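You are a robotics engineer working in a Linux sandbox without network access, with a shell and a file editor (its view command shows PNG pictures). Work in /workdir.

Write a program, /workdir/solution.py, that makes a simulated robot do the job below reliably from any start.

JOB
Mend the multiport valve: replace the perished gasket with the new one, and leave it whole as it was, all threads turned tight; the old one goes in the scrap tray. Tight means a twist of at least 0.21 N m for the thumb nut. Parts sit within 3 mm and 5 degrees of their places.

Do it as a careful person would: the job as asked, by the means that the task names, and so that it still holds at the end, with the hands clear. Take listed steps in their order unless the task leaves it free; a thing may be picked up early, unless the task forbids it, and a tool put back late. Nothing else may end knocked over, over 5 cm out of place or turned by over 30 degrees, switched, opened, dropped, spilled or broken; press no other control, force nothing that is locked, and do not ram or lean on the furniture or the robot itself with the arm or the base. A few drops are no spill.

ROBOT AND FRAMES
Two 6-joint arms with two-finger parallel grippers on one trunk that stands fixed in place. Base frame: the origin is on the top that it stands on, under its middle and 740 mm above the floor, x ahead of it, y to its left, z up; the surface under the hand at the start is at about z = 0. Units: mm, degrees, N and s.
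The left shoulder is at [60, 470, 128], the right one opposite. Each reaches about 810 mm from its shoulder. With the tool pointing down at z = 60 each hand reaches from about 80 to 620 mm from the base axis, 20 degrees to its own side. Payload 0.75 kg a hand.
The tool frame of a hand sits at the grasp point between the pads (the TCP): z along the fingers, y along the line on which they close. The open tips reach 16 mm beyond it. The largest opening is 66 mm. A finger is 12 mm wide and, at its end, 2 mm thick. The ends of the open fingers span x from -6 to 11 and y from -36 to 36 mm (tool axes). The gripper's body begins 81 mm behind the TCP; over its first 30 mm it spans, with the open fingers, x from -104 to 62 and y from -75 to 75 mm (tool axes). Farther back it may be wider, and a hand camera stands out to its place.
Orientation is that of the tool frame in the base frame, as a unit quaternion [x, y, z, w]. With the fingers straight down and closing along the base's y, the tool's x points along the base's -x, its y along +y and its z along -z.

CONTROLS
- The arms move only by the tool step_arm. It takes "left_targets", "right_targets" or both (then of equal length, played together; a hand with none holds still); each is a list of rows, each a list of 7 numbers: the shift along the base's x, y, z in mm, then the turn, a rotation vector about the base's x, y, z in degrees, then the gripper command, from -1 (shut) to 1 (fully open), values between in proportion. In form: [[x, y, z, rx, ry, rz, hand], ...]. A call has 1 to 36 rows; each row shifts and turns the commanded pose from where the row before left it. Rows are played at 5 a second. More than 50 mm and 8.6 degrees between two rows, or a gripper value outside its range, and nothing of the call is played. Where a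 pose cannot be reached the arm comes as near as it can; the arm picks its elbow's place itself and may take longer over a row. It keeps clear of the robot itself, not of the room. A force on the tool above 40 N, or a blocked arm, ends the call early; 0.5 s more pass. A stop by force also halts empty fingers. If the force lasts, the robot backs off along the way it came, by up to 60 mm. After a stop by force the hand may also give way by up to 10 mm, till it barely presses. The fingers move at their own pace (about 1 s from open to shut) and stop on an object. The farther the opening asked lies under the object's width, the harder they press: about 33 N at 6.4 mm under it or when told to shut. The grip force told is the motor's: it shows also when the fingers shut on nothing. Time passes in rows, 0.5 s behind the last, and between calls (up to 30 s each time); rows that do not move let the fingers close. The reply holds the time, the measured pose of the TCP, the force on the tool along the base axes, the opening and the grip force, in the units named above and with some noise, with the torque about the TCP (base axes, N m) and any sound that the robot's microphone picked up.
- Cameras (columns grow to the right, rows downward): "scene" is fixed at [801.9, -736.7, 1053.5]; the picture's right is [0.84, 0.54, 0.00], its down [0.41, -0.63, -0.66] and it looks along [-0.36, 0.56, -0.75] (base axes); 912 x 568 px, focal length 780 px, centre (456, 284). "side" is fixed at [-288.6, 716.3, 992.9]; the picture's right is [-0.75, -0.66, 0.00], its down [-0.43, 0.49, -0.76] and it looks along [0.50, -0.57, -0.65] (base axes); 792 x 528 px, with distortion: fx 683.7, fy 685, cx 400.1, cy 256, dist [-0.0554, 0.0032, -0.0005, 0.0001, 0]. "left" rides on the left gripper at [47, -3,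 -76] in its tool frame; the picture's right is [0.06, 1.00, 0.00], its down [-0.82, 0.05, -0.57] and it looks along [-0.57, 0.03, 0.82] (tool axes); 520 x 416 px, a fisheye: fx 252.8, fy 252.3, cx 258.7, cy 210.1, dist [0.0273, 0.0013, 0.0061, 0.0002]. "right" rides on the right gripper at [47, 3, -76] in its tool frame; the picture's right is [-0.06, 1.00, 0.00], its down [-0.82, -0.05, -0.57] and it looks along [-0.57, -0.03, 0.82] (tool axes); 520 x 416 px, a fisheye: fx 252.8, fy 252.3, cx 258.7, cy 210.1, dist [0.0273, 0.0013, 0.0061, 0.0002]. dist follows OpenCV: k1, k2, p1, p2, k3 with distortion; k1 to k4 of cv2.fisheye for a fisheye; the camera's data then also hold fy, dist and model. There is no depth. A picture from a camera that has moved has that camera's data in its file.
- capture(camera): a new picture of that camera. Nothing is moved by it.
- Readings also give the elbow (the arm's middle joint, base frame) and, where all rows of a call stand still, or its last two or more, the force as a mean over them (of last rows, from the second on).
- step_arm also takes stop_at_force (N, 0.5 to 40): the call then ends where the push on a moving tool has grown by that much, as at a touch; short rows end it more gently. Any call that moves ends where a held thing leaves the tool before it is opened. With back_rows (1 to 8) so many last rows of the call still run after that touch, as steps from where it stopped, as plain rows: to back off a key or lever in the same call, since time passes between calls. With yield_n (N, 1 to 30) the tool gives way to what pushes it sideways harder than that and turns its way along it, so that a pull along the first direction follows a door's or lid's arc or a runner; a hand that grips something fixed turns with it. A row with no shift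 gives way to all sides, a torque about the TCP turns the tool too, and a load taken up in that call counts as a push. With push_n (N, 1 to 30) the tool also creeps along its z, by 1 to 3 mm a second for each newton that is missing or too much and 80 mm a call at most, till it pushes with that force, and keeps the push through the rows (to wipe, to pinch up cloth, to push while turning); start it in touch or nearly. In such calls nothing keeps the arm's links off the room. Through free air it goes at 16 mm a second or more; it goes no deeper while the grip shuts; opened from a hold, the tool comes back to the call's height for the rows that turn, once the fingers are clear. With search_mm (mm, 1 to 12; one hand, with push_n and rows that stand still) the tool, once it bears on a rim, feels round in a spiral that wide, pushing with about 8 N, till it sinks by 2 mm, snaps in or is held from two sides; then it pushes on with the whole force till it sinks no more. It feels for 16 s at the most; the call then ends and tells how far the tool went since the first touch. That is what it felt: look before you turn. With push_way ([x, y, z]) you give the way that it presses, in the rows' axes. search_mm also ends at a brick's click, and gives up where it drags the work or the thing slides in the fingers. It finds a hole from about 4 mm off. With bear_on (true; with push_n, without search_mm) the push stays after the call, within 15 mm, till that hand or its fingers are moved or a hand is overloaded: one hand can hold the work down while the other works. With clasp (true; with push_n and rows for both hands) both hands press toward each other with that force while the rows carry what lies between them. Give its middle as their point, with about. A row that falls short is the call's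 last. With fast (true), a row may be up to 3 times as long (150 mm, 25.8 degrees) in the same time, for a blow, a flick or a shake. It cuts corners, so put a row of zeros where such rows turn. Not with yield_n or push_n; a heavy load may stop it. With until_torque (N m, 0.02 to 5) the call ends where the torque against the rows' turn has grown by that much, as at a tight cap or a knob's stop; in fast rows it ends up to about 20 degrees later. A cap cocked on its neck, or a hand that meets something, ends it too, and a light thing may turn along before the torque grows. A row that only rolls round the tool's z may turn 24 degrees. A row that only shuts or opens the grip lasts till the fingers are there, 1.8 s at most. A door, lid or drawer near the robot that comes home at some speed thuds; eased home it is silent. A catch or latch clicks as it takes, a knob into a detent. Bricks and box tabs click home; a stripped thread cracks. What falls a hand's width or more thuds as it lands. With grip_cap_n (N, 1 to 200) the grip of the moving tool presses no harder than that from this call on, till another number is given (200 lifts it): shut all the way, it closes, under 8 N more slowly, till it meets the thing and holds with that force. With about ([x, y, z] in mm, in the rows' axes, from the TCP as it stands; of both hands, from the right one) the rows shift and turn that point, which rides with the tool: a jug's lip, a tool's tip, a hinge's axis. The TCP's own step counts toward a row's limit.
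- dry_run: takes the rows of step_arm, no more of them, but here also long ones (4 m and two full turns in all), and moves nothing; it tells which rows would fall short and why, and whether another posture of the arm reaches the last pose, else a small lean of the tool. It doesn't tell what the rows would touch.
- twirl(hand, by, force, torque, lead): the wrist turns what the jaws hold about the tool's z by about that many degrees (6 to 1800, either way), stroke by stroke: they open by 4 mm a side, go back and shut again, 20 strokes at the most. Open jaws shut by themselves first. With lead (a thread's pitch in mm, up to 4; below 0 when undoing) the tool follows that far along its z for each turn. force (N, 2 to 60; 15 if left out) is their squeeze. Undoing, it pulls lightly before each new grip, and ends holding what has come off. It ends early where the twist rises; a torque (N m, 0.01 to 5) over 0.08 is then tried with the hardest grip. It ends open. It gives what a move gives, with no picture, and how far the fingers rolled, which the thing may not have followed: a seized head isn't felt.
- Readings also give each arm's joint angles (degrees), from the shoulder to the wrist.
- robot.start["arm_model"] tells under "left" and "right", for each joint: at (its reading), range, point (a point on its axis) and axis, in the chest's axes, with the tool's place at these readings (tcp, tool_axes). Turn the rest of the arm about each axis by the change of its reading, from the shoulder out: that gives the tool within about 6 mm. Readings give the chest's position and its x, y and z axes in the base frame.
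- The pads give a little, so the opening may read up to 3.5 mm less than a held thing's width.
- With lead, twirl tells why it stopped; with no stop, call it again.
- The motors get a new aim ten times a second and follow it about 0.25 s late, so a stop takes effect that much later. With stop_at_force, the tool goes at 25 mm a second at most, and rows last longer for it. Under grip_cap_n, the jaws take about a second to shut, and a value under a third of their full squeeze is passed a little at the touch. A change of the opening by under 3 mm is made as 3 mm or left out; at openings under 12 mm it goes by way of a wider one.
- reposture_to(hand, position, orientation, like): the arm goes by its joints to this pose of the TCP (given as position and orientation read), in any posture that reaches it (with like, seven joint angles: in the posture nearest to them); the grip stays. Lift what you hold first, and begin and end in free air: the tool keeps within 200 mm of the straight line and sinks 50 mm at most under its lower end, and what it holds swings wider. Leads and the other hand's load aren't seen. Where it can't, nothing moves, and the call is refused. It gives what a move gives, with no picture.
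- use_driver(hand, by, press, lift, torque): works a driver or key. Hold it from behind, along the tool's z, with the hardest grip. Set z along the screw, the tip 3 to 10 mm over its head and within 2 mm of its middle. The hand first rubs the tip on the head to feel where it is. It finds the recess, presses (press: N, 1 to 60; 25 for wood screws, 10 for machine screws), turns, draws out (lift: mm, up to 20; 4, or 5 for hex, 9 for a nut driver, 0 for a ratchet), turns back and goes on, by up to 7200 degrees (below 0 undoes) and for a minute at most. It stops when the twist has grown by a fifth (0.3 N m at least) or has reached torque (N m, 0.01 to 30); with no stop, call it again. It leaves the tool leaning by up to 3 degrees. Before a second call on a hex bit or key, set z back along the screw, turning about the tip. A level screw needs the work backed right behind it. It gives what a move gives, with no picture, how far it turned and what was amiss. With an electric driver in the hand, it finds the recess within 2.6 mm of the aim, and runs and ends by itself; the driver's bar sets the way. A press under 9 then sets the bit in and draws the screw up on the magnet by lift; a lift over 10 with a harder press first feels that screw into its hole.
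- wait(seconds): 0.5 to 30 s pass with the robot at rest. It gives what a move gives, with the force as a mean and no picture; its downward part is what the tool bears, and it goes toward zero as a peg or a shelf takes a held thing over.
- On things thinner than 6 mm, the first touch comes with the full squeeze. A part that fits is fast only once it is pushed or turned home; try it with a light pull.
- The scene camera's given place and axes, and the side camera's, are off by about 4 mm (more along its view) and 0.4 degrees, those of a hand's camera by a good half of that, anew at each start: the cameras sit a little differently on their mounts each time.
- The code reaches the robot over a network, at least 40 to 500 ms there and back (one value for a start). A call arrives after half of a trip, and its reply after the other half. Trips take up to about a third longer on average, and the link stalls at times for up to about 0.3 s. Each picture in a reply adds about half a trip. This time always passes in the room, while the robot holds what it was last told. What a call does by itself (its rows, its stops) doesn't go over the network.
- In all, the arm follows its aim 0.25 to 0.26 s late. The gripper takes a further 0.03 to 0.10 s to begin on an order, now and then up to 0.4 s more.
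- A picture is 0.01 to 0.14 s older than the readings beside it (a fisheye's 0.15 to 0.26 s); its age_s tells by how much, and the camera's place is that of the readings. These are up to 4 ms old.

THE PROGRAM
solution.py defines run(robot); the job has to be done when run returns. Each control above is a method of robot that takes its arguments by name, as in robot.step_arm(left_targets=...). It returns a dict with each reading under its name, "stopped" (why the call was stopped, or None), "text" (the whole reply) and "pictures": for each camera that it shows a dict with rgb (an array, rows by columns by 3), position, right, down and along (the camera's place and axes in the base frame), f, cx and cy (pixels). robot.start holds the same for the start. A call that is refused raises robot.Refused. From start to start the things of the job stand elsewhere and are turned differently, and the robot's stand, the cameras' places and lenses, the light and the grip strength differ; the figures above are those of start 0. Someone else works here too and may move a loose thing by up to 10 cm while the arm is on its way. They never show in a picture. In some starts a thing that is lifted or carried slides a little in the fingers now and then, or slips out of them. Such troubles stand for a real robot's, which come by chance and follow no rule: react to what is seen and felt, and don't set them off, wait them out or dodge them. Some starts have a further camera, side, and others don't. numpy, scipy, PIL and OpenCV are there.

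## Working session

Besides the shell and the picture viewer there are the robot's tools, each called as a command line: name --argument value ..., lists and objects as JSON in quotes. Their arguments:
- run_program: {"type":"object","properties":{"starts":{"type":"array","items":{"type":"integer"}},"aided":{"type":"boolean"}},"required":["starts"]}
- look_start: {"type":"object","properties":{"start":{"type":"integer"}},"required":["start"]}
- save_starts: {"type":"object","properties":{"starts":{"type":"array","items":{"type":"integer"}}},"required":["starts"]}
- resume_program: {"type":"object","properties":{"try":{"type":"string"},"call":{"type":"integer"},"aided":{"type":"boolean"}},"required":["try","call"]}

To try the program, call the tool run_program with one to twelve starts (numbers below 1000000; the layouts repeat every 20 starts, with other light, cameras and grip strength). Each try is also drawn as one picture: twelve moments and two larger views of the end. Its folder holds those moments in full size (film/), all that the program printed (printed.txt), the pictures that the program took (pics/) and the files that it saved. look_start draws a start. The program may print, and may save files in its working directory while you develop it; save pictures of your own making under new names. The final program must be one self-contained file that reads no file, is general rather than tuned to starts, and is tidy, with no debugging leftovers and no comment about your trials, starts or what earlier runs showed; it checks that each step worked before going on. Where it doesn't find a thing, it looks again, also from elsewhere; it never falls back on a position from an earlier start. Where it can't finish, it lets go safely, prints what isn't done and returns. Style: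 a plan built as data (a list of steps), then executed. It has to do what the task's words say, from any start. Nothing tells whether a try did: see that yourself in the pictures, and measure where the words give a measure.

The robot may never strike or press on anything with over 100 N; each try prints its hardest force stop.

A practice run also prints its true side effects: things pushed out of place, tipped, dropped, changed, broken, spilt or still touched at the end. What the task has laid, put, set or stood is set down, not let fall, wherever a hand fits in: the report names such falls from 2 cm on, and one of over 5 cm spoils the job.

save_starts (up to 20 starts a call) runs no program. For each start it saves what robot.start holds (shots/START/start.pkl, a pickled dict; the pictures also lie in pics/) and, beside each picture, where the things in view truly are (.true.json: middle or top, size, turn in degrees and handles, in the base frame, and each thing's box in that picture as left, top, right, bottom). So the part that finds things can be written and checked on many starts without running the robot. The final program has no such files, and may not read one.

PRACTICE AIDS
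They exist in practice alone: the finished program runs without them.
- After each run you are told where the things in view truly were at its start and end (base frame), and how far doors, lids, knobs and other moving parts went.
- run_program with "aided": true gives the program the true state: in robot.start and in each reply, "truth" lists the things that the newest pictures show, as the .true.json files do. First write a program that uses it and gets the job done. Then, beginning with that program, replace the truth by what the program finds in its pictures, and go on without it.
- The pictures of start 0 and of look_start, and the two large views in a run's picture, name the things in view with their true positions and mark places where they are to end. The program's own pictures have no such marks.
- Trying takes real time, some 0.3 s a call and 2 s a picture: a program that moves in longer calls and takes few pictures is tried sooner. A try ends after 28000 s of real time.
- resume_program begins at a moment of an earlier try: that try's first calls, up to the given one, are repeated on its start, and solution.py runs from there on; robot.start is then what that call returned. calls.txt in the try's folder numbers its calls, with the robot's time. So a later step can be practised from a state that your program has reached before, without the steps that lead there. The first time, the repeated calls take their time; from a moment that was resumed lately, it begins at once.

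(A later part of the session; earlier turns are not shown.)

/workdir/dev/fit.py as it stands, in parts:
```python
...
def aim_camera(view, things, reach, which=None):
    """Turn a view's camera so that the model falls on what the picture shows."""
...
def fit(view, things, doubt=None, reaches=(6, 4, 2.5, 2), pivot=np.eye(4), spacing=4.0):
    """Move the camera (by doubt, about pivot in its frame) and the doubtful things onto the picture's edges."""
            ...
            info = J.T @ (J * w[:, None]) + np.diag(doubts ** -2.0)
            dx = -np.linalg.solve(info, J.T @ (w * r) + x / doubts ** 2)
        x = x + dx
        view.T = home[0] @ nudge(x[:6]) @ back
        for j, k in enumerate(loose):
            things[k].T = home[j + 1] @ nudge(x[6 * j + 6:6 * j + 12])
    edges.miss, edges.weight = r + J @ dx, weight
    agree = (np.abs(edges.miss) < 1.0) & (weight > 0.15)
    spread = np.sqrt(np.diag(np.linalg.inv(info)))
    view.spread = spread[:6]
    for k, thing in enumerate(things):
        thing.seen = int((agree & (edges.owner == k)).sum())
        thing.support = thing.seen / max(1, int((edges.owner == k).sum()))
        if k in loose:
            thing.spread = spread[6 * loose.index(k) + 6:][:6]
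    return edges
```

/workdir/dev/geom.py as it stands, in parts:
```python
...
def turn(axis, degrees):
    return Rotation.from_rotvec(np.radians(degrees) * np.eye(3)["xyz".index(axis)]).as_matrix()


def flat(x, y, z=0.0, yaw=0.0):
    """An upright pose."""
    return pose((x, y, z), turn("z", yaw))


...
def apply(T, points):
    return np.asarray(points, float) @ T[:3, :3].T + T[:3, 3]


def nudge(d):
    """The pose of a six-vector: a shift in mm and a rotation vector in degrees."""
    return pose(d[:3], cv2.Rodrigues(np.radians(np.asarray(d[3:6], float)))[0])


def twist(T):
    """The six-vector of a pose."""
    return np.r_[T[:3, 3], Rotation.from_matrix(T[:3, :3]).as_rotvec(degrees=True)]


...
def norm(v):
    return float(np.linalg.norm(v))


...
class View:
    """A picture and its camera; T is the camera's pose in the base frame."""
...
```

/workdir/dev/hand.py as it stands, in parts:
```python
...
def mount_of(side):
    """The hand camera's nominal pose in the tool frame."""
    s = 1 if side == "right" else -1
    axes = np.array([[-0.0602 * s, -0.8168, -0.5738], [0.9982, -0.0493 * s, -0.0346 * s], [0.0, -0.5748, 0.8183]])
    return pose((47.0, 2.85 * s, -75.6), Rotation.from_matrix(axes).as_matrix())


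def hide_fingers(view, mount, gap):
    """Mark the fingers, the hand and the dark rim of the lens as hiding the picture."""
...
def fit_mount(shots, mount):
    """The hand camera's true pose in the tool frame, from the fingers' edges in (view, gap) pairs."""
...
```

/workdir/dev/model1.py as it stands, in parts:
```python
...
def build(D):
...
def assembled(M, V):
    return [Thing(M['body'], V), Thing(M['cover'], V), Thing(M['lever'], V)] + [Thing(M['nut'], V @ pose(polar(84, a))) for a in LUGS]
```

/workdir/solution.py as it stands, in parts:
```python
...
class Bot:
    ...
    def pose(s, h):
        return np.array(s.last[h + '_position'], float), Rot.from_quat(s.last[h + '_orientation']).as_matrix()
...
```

```bash
cd /workdir; df -h . | tail -1
python3 - <<'EOF'
import re
s=open('/workdir/dev/fit.py').read()
s=s.replace("""    spread = np.sqrt(np.diag(np.linalg.inv(info)))
    view.spread = spread[:6]
""","""    covariance = np.linalg.inv(info)
    spread = np.sqrt(np.diag(covariance))
    view.spread, view.covariance = spread[:6], covariance[:6, :6]
""")
open('/workdir/dev/fit.py','w').write(s)
EOF
cat > dev/arm.py <<'EOF'
from hand import *


# ---------------------------------------------------------------- arms

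JOINTS = [0, 1, 3, 4, 5, 6]
PLAY = np.array([0.16, 0.82, 0.48, 0.17, 0.27, 0.21])
SAG = np.array([0.0, 0.1, -0.8, 0.0, 0.3, 0.0])
DOWN = np.diag([-1.0, 1.0, -1.0])
OPEN = 66.0


class Trouble(Exception):
    """A step did not go as planned."""


def between(A, B, share):
    """The pose so far along the straight way from A to B."""
    d = twist(pose(B[:3, 3] - A[:3, 3], B[:3, :3] @ A[:3, :3].T)) * share
    return pose(A[:3, 3] + d[:3], nudge(d)[:3, :3] @ A[:3, :3])


def gap_between(A, B):
    """The shift and turn, along the base's axes, that lead from A to B."""
    return twist(pose(B[:3, 3] - A[:3, 3], B[:3, :3] @ A[:3, :3].T))


def raised(T, height):
    return pose((0, 0, height)) @ T


class Arm:
    """One arm: its kinematics, the error of its readings as learnt from pictures, and its moves."""

    def __init__(self, robot, side):
        self.robot, self.side = robot, side
        model = robot.start["arm_model"][side]
        chest = pose(robot.start["chest position"])
        self.zero, self.limits = np.array(model["at"])[JOINTS], np.array(model["range"])[JOINTS]
        self.axes = np.array(model["axis"], float)[JOINTS]
        self.axes /= np.linalg.norm(self.axes, axis=1)[:, None]
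        self.points = apply(chest, np.array(model["point"])[JOINTS])
        self.tool = chest @ pose(model["tcp"], Rotation.from_matrix(np.array(model["tool_axes"]).T).as_matrix())
        self.error = np.zeros(12)
        self.covariance = np.diag(np.array([1.0, 1.0, 1.0, 3.0, 3.0, 3.0, 7.0, 7.0, 4.0, 0.7, 0.7, 0.7]) ** 2)
        self.mount = mount_of(side)
        self.lag, self.opening = np.zeros(6), OPEN
        self.read(robot.start)

    def read(self, reply):
        self.reply = reply
        self.q = np.array(reply[self.side + "_joint angles"], float)[JOINTS]
        T, J = self.chain(self.q)
        miss = np.array(reply[self.side + "_position"]) - T[:3, 3]
        self.q += np.clip(J[:3].T @ np.linalg.solve(J[:3] @ J[:3].T + 30 * np.eye(3), miss), -0.05, 0.05)
        self.gap = reply[self.side + "_finger_gap"]
        self.force = np.array(reply[self.side + "_force"])

    def chain(self, q):
        """The tool's pose at these joint angles, as the robot reads it, and its Jacobian per degree."""
        T, axes, points = np.eye(4), np.zeros((6, 3)), np.zeros((6, 3))
        for j, (axis, point) in enumerate(zip(self.axes, self.points)):
            axes[j], points[j] = T[:3, :3] @ axis, T[:3, :3] @ point + T[:3, 3]
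            R = cv2.Rodrigues(axis * np.radians(q[j] - self.zero[j]))[0]
            T = T @ pose(point - R @ point, R)
        T = T @ self.tool
        return T, np.vstack([np.radians(np.cross(axes, T[:3, 3] - points).T), axes.T])

    def stand(self, error):
        """The error of the arm's stand, as a pose."""
        return pose(self.points[0]) @ nudge(error[6:]) @ pose(-self.points[0])

    def true(self, q, error=None):
        error = self.error if error is None else error
        return self.stand(error) @ self.chain(q + error[:6])[0]

    @property
    def T(self):
        return self.true(self.q)

    def learn(self, T, covariance):
        """Take in that the tool is truly at T; the covariance is along the tool's axes."""
        here = self.T
        H = np.array([twist(inv(here) @ self.true(self.q, self.error + 0.01 * e)) for e in np.eye(12)]).T / 0.01
        self.covariance += np.diag(np.array([0, 0, 0, 0.04, 0.04, 0.04, 0.2, 0.2, 0.2, 0, 0, 0]) ** 2)
        noise = 2 * covariance + np.diag(np.array([0.15, 0.15, 0.15, 0.05, 0.05, 0.05]) ** 2)
        gain = self.covariance @ H.T @ np.linalg.inv(H @ self.covariance @ H.T + noise)
        self.error += gain @ twist(inv(here) @ T)
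        self.covariance = (np.eye(12) - gain @ H) @ self.covariance

    def solve(self, T, q=None):
        """The joint angles nearest to q that put the tool truly at T, or None."""
        goal = inv(self.stand(self.error)) @ T
        q = (self.q if q is None else q) + self.error[:6]
        for _ in range(40):
            now, J = self.chain(q)
            miss = gap_between(now, goal)
            if np.abs(miss).max() < 0.02:
                q = q - self.error[:6]
                inside = (q > self.limits[:, 0] + [2, 2, 4, 2, 2, 2]) & (q < self.limits[:, 1] - 2)
                return q if inside.all() else None
            step = np.linalg.solve(J.T @ J + 1e-3 * np.eye(6), J.T @ miss)
            q = q + step / max(1.0, np.abs(step).max() / 20)
            q[2] = max(q[2], self.error[2] + 1.0)
        return None

    def call(self, control, **arguments):
        reply = getattr(self.robot, control)(**arguments)
        self.read(reply)
        return reply

    def rows(self, steps, **options):
        rows = [[*(float(x) for x in step), self.opening / 33 - 1] for step in steps]
        return self.call("step_arm", **{self.side + "_targets": rows}, **options)

    def follow(self, path, rest=0, **options):
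        """Lead the joints along a path, commanding each beyond its friction's play."""
        q, lag, steps, marks = self.q, self.lag, [], []
        aim = self.chain(q + lag + SAG)[0]
        first = np.clip(lag + 12 * (path[0] - q), -PLAY, PLAY)
        if np.abs(first - lag).max() > 0.3:
            path = [q] + list(path)
        for k, goal in enumerate(path):
            lag = np.clip(lag + 12 * (goal - q), -PLAY, PLAY) if goal is not q else lag + 0.85 * (first - lag)
            q, before = goal, aim
            aim = self.chain(q + lag + SAG)[0]
            steps.append(gap_between(before, aim))
            marks.append(q + lag)
        steps += [np.zeros(6)] * rest
        marks += marks[-1:] * rest
        for k in range(0, len(steps), 36):
            before = self.q
            reply = self.rows(steps[k:k + 36], **options)
            moved = self.q - before
            self.lag = np.clip(marks[k:k + 36][-1] - self.q, -PLAY, PLAY)
            self.lag += 0.5 * (np.abs(moved) > 0.15) * (np.clip(lag, -PLAY, PLAY) - self.lag)
            if reply["stopped"]:
                self.lag = np.zeros(6)
                break
        return reply

    def path(self, goals, pace, q=None):
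        """Joint angles, a row each, along straight lines through the goals; None where out of reach."""
        q = self.q if q is None else q
        here, path = self.true(q), []
        for goal in goals:
            d = gap_between(here, goal)
            count = int(np.ceil(max(norm(d[:3]) / pace, norm(d[3:]) / min(6.5, max(1.0, pace / 3)), 1e-3)))
            for k in range(1, count + 1):
                q = self.solve(between(here, goal, k / count), q)
                if q is None:
                    return None
                path.append(q)
            here = goal
        return path

    def move(self, *goals, pace=30.0, rest=0, **options):
        path = self.path(goals, pace)
        if path is None:
            raise Trouble(f"the {self.side} hand cannot reach {np.round(goals[-1][:3, 3])}")
        return self.follow(path, rest, **options)

    def off(self, goal, tip=0.0):
        """How far the point tip mm ahead of the TCP is from where it would be at the goal, and the turn left."""
        ahead = pose((0, 0, tip))
        return gap_between(self.T @ ahead, goal @ ahead)

    def settle(self, goal, within=0.7, tip=0.0, upright=2.0, tries=6, pace=30.0):
        """Go to a pose and correct what friction leaves over."""
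        for _ in range(tries):
            d = self.off(goal, tip)
            if norm(d[:2]) < within and abs(d[2]) < upright and norm(d[3:]) < 0.5 + 0.4 * within:
                return True
            self.move(goal, pace=pace, rest=1)
        return False

    def grip(self, opening, cap=200.0):
        self.opening = opening
        return self.rows([np.zeros(6)], grip_cap_n=cap)

    def view(self):
        """A new picture of the hand's camera, placed where the camera is thought to be."""
        view = View(self.robot.capture(camera=self.side)["pictures"][self.side])
        view.T = self.T @ self.mount
        hide_fingers(view, self.mount, self.gap)
        return view
EOF
cat > dev/harness.py <<'EOF'


# DEV harness
import pickle as _pickle, builtins as _builtins, traceback as _tb
np.set_printoptions(suppress=True, precision=1, linewidth=200)
_LOG, _TXT = [], []
def say(*a):
    _TXT.append(' '.join(f'{x:.2f}' if isinstance(x, float) else str(x) for x in a))
class Spy:
    def __init__(s, robot):
        s.__dict__.update(r=robot, start=robot.start, Refused=robot.Refused, n=0, truth=robot.start.get('truth'), time=robot.start.get('time_s', 0))
    def __getattr__(s, name):
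        def f(**k):
            try:
                r = getattr(s.r, name)(**k)
            except s.r.Refused as e:
                say('REFUSED', name, e); raise
            s.n += 1
            if r.get('truth') is not None: s.truth = r['truth']
            s.time = r.get('time_s', s.time)
            _LOG.append((name, k, r))
            if name not in ('capture', 'dry_run'):
                extra = [l for l in r['text'].split('\n') if l.split(':')[0] not in _KEYS and 'allow' not in l and 'mean force' not in l and not l.startswith('truth')]
                if extra or r['stopped']: say(f'  #{s.n} t={s.time}', name, extra, 'STOPPED ' + str(r['stopped']) if r['stopped'] else '')
            return r
        return f
_KEYS = {'time_s', 'chest position', 'chest axes'} | {h + '_' + k for h in ('left', 'right') for k in ('position', 'orientation', 'force', 'torque', 'finger_gap', 'finger_force', 'joint angles', 'elbow')}
def dump(robot, state=None):
    _pickle.dump((robot.start, _LOG), open('log.pkl', 'wb'))
    open('say.txt', 'w').write('\n'.join(_TXT) + '\n')
    if state is not None: _pickle.dump(state, open('state.pkl', 'wb'))
EOF
cat > dev/build.py <<'EOF'
import sys,re
mods=sys.argv[1:]; out=[]
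for k,m in enumerate(mods):
    s=open(f'/workdir/dev/{m}.py').read()
    s=re.sub(r'^from (geom|solid|fit|hand|arm|model\w*|parts|find|job) import \*\n','',s,flags=re.M)
    out.append(s.strip('\n'))
open('/workdir/solution.py','w').write('\n\n\n'.join(out)+'\n')
EOF
cat > dev/xcommon.py <<'EOF'
M = build(DIM)
def tru(robot, name):
    return [(t['centre'], t['yaw'], t['tilt']) for t in robot.truth if t['name'] == name]
def look(arm, things, wide=False):
    v = arm.view(); T0 = arm.T
    if wide: aim_camera(v, things, 36)
    e = fit(v, things, [8, 8, 8, 4, 4, 4] if wide else [2, 2, 2, .7, .7, .7], (12, 8, 5, 3, 2) if wide else (5, 3, 2), pivot=inv(arm.mount))
    T = v.T @ inv(arm.mount)
    say(f'#{arm.robot.n} look', arm.side, 'moved', twist(inv(T0) @ T), 'spread', v.spread.round(2).tolist(), 'support', [(t.seen, round(t.support, 2)) for t in things])
    arm.learn(T, v.covariance)
    return v
def tool_at(p, yaw=0.): return pose(p, turn('z', yaw) @ DOWN)
def state_of(arms): return {a.side: {k: v for k, v in a.__dict__.items() if k not in ('robot', 'reply')} for a in arms}
def status(arm, what):
    r = arm.reply; s = arm.side
    say(f'#{arm.robot.n} t={r["time_s"]}', what, 'T', arm.T[:3, 3], 'tilt', Rotation.from_matrix(arm.T[:3, :3] @ DOWN).as_rotvec(degrees=True), 'q6', arm.q[5], 'F', r[s + '_force'], r[s + '_torque'], 'gap', arm.gap, r[s + '_finger_force'])
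def run(robot):
    robot = Spy(robot); arms = [Arm(robot, s) for s in ('left', 'right')] if not RESUME else None
    if RESUME:
        arms = []
        for side, d in _pickle.load(open(f'/workdir/runs/{RESUME}/state.pkl', 'rb')).items():
            a = Arm.__new__(Arm); a.__dict__.update(d); a.robot = robot; arms.append(a)
            if 'left_position' in robot.start: a.read(robot.start)
    try:
        experiment(robot, *arms)
    except Exception:
        say(_tb.format_exc())
    finally:
        dump(robot, state_of(arms))
EOF
cat > dev/x1.py <<'EOF'
RESUME = None
def experiment(robot, L, R):
    c = tru(robot, 'valve cover')[0][0]; V = flat(c[0] - 18, c[1]); v0 = V[:3, 3]
    th = assembled(M, V)
    for a, s in ((L, 1), (R, -1)):
        a.mount, q = fit_mount([(View(robot.start['pictures'][a.side]), a.gap)], a.mount); say('mount', a.mount[:3, 3], q)
    R.move(tool_at([250, -330, 250]))
    for a, s in ((L, 1), (R, -1)):
        for k, (p, yaw) in enumerate((([30, s * 70, 210], 0), ([60, s * 10, 190], -s * 50), ([0, s * 60, 175], s * 20))):
            a.move(tool_at(v0 + p, yaw), rest=2); look(a, th, k == 0)
        if a is L: a.move(tool_at([250, 330, 250]))
    a = R
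    g = tool_at(v0 + [0, 0, 143])
    a.grip(46)
    say(a.settle(raised(g, 30)), a.off(raised(g, 30))); look(a, th); say(a.settle(raised(g, 30)), a.off(raised(g, 30)))
    a.move(g, pace=8); status(a, 'down'); say(a.settle(g)); status(a, 'settled'); look(a, th)
    a.grip(0); status(a, 'gripped'); look(a, th)
    for k in range(8):
        a.move(raised(g, 3 * k + 3), pace=2, rest=2); status(a, f'pull {3 * k + 3}'); a.view(); say(tru(robot, 'selector lever'), tru(robot, 'valve rotor'))
EOF
python3 dev/build.py geom solid fit hand arm model1 harness xcommon x1
```

```text
/dev/vda        252G  1.8G   80G   3% /
```

run_program --starts '[12]' --aided true

```text
start 12: the program ran to its end; ended at 61 s after 47 calls; force stops 0; side effects: valve lever is still touched; picture: runs/005_start12/film.png
truly, at the start (base frame, mm): new gasket middle [218.0, 253.0, 16.0], turned -75.0 degrees; valve cover middle [208.0, 0.0, 100.0], turned -90.0 degrees; thumb nut middle [274.0, 0.0, 104.0], turned -90.0 degrees; thumb nut middle [155.0, 76.0, 104.0], turned -90.0 degrees; thumb nut middle [154.0, -76.0, 104.0], turned -90.0 degrees; selector lever middle [164.0, 0.0, 139.0], turned -90.0 degrees; valve scrap top [198.0, -307.0, 4.0], turned -113.0 degrees; packing card middle [218.0, 253.0, 6.0], turned -85.0 degrees; scrap tray middle [198.0, -307.0, 16.0], turned -113.0 degrees; leaflet middle [538.0, 10.0, 133.0], turned -77.0 degrees
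truly, at the end (base frame, mm): new gasket middle [218.0, 253.0, 16.0], turned -75.0 degrees; valve rotor middle [190.0, 0.0, 110.0], turned -90.0 degrees; valve cover middle [208.0, 0.0, 100.0], turned -90.0 degrees; thumb nut middle [274.0, 0.0, 104.0], turned -90.0 degrees; thumb nut middle [155.0, 76.0, 104.0], turned -90.0 degrees; thumb nut middle [154.0, -76.0, 104.0], turned -90.0 degrees; selector lever middle [164.0, 0.0, 164.0], turned -90.0 degrees; valve scrap top [198.0, -307.0, 4.0], turned -113.0 degrees; packing card middle [218.0, 253.0, 6.0], turned -85.0 degrees; scrap tray middle [198.0, -307.0, 16.0], turned -113.0 degrees; leaflet middle [538.0, 10.0, 133.0], turned -77.0 degrees
```

```bash
cd /workdir; cat $(ls -td runs/*/ | head -1)say.txt | cut -c1-260
```

```text
mount [ 43.8  -2.9 -72.5] 0.95
mount [ 46.8   4.8 -73.1] 0.93
#3 look left moved [ 4.   1.8 -6.1  2.3  3.6 -1.9] spread [0.22, 0.19, 0.18, 0.08, 0.07, 0.06] support [(177, 0.91), (140, 0.81), (76, 0.79), (26, 0.93), (33, 0.97), (58, 0.88)]
#5 look left moved [ 0.2 -0.1  0.7  0.1 -0.1 -0.1] spread [0.15, 0.14, 0.15, 0.07, 0.07, 0.06] support [(134, 0.88), (121, 0.82), (107, 0.76), (68, 0.87), (0, 0.0), (58, 0.82)]
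#7 look left moved [-0.2 -0.   0.2 -0.   0.1  0. ] spread [0.12, 0.11, 0.12, 0.06, 0.08, 0.06] support [(110, 0.96), (117, 0.85), (95, 0.86), (0, 0.0), (58, 0.88), (23, 0.64)]
#10 look right moved [-3.6 -4.8  1.1  1.9  0.   1. ] spread [0.23, 0.18, 0.17, 0.08, 0.09, 0.08] support [(120, 0.88), (127, 0.88), (81, 0.88), (0, 0.0), (36, 0.72), (27, 1.0)]
#12 look right moved [ 0.2  0.6  0.3 -0.1  0.1 -0. ] spread [0.14, 0.13, 0.14, 0.06, 0.07, 0.06] support [(133, 0.88), (126, 0.86), (112, 0.75), (71, 0.95), (66, 0.92), (0, 0.0)]
#14 look right moved [-0.5 -0.5  0.5  0.1 -0.   0. ] spread [0.12, 0.1, 0.12, 0.06, 0.08, 0.06] support [(107, 0.94), (122, 0.84), (96, 0.85), (0, 0.0), (30, 0.73), (65, 0.96)]
False [0.2 1.9 1.9 0.6 0.  0. ]
#22 look right moved [-0.7  0.2 -0.1 -0.1  0.1  0.1] spread [0.1, 0.08, 0.1, 0.05, 0.06, 0.04] support [(159, 0.85), (154, 0.84), (98, 0.76), (66, 0.87), (78, 0.89), (75, 0.82)]
True [ 0.4  0.2  0.8  0.  -0.1 -0. ]
#26 t=41.3 down T [189.2  -1.4 142. ] tilt [-0.3 -0.  -0.4] q6 74.30 F [1.1, 1.2, 3.0] [-0.15, 0.09, 0.01] gap 45.90 0.00
True
#28 t=43.9 settled T [190.2  -0.3 143.8] tilt [-0.1  0.  -0.1] q6 73.90 F [-0.8, -1.9, -3.6] [0.17, -0.1, 0.04] gap 45.90 0.00
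#29 look right moved [-0.1  0.1  0.1 -0.1  0.   0. ] spread [0.06, 0.04, 0.06, 0.03, 0.05, 0.03] support [(187, 0.93), (174, 0.75), (123, 0.79), (81, 0.95), (101, 0.85), (103, 0.85)]
#30 t=45.6 gripped T [190.5   0.2 145.1] tilt [ 0.1 -0.  -0.3] q6 74.10 F [-0.8, -2.7, 0.0] [0.09, -0.01, 0.02] gap 28.90 33.40
#31 look right moved [ 0.1 -0.1  0.2 -0.1  0.   0. ] spread [0.07, 0.05, 0.07, 0.04, 0.05, 0.03] support [(199, 0.97), (161, 0.73), (66, 0.67), (76, 0.9), (100, 0.85), (100, 0.84)]
#32 t=47.4 pull 3 T [190.1  -0.3 145.4] tilt [-0.1 -0.1  0.3] q6 73.60 F [-0.4, -3.9, 0.3] [0.22, 0.02, -0.04] gap 28.90 33.20
[([164.0, -1.0, 140.0], -89.0, 0)] []
#34 t=49.2 pull 6 T [190.    0.1 148.6] tilt [-0.  -0.1 -0. ] q6 73.90 F [-0.6, -3.4, -7.3] [0.25, 0.09, 0.06] gap 28.90 33.00
[([164.0, 0.0, 143.0], -90.0, 0)] []
  #36 t=51.1 step_arm ['heard: pop'] 
#36 t=51.1 pull 9 T [190.5  -0.1 152.1] tilt [ 0.2  0.1 -0.1] q6 73.80 F [1.2, 1.0, -4.3] [0.22, -0.07, -0.02] gap 28.90 32.50
[([164.0, 0.0, 147.0], -90.0, 0)] []
#38 t=53.0 pull 12 T [189.4  -0.6 155.2] tilt [-0.1 -0.2  0.1] q6 73.90 F [-1.9, -8.5, -3.7] [0.19, -0.01, 0.02] gap 28.90 33.20
[([164.0, -1.0, 150.0], -90.0, 0)] []
#40 t=55.0 pull 15 T [190.3   1.3 158.3] tilt [-0.   0.3  0. ] q6 73.70 F [-2.8, -11.2, -3.5] [0.13, -0.18, -0.01] gap 28.90 32.30
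[([164.0, 1.0, 153.0], -90.0, 0)] []
#42 t=56.9 pull 18 T [189.9  -0.4 159.9] tilt [-0.4  0.  -0. ] q6 73.90 F [3.2, 13.2, 1.2] [0.1, 0.02, 0.02] gap 28.90 33.00
[([164.0, 0.0, 154.0], -90.0, 1)] []
#44 t=59.0 pull 21 T [189.9   0.5 166.4] tilt [ 0.2 -0.1 -0. ] q6 73.90 F [-0.6, 1.5, -5.4] [0.17, -0.14, -0.02] gap 28.90 33.10
[([164.0, 0.0, 161.0], -90.0, 0)] []
#46 t=60.8 pull 24 T [190.2   0.2 169.4] tilt [ 0.2 -0.  -0.1] q6 73.90 F [-2.5, -8.6, -3.1] [0.19, -0.07, -0.01] gap 28.90 33.20
[([164.0, 0.0, 164.0], -90.0, 0)] []
```

```bash
cd /workdir; ls; ls dev runs; wc -l dev/*.py
```

```text
dev
pics
runs
shots
solution.py
start0
dev:
D1.pkl
arm.py
base0.py
build.py
calib.py
data.py
draw.py
fingerfit.pkl
fingers.pkl
fit.py
geom.py
hand.py
harness.py
kin.pkl
model0.py
model1.py
mont.py
solid.py
t1.py
t10.py
t11.py
t12.py
t13.py
t2.py
t3.py
t4.py
t5.py
t6.py
t7.py
t8.py
t9.py
x1.py
xcommon.py

runs:
002_start0
003_start12
003_start4
004_start12
004_start4
005_start12
  186 dev/arm.py
   33 dev/base0.py
    7 dev/build.py
   38 dev/calib.py
   10 dev/data.py
   13 dev/draw.py
  166 dev/fit.py
  122 dev/geom.py
   65 dev/hand.py
   31 dev/harness.py
   25 dev/model0.py
   21 dev/model1.py
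   14 dev/mont.py
  109 dev/solid.py
   20 dev/t1.py
   28 dev/t10.py
   29 dev/t11.py
   16 dev/t12.py
   18 dev/t13.py
   15 dev/t2.py
   11 dev/t3.py
   31 dev/t4.py
   53 dev/t5.py
   14 dev/t6.py
   44 dev/t7.py
   20 dev/t8.py
   27 dev/t9.py
   19 dev/x1.py
   29 dev/xcommon.py
 1214 total
```

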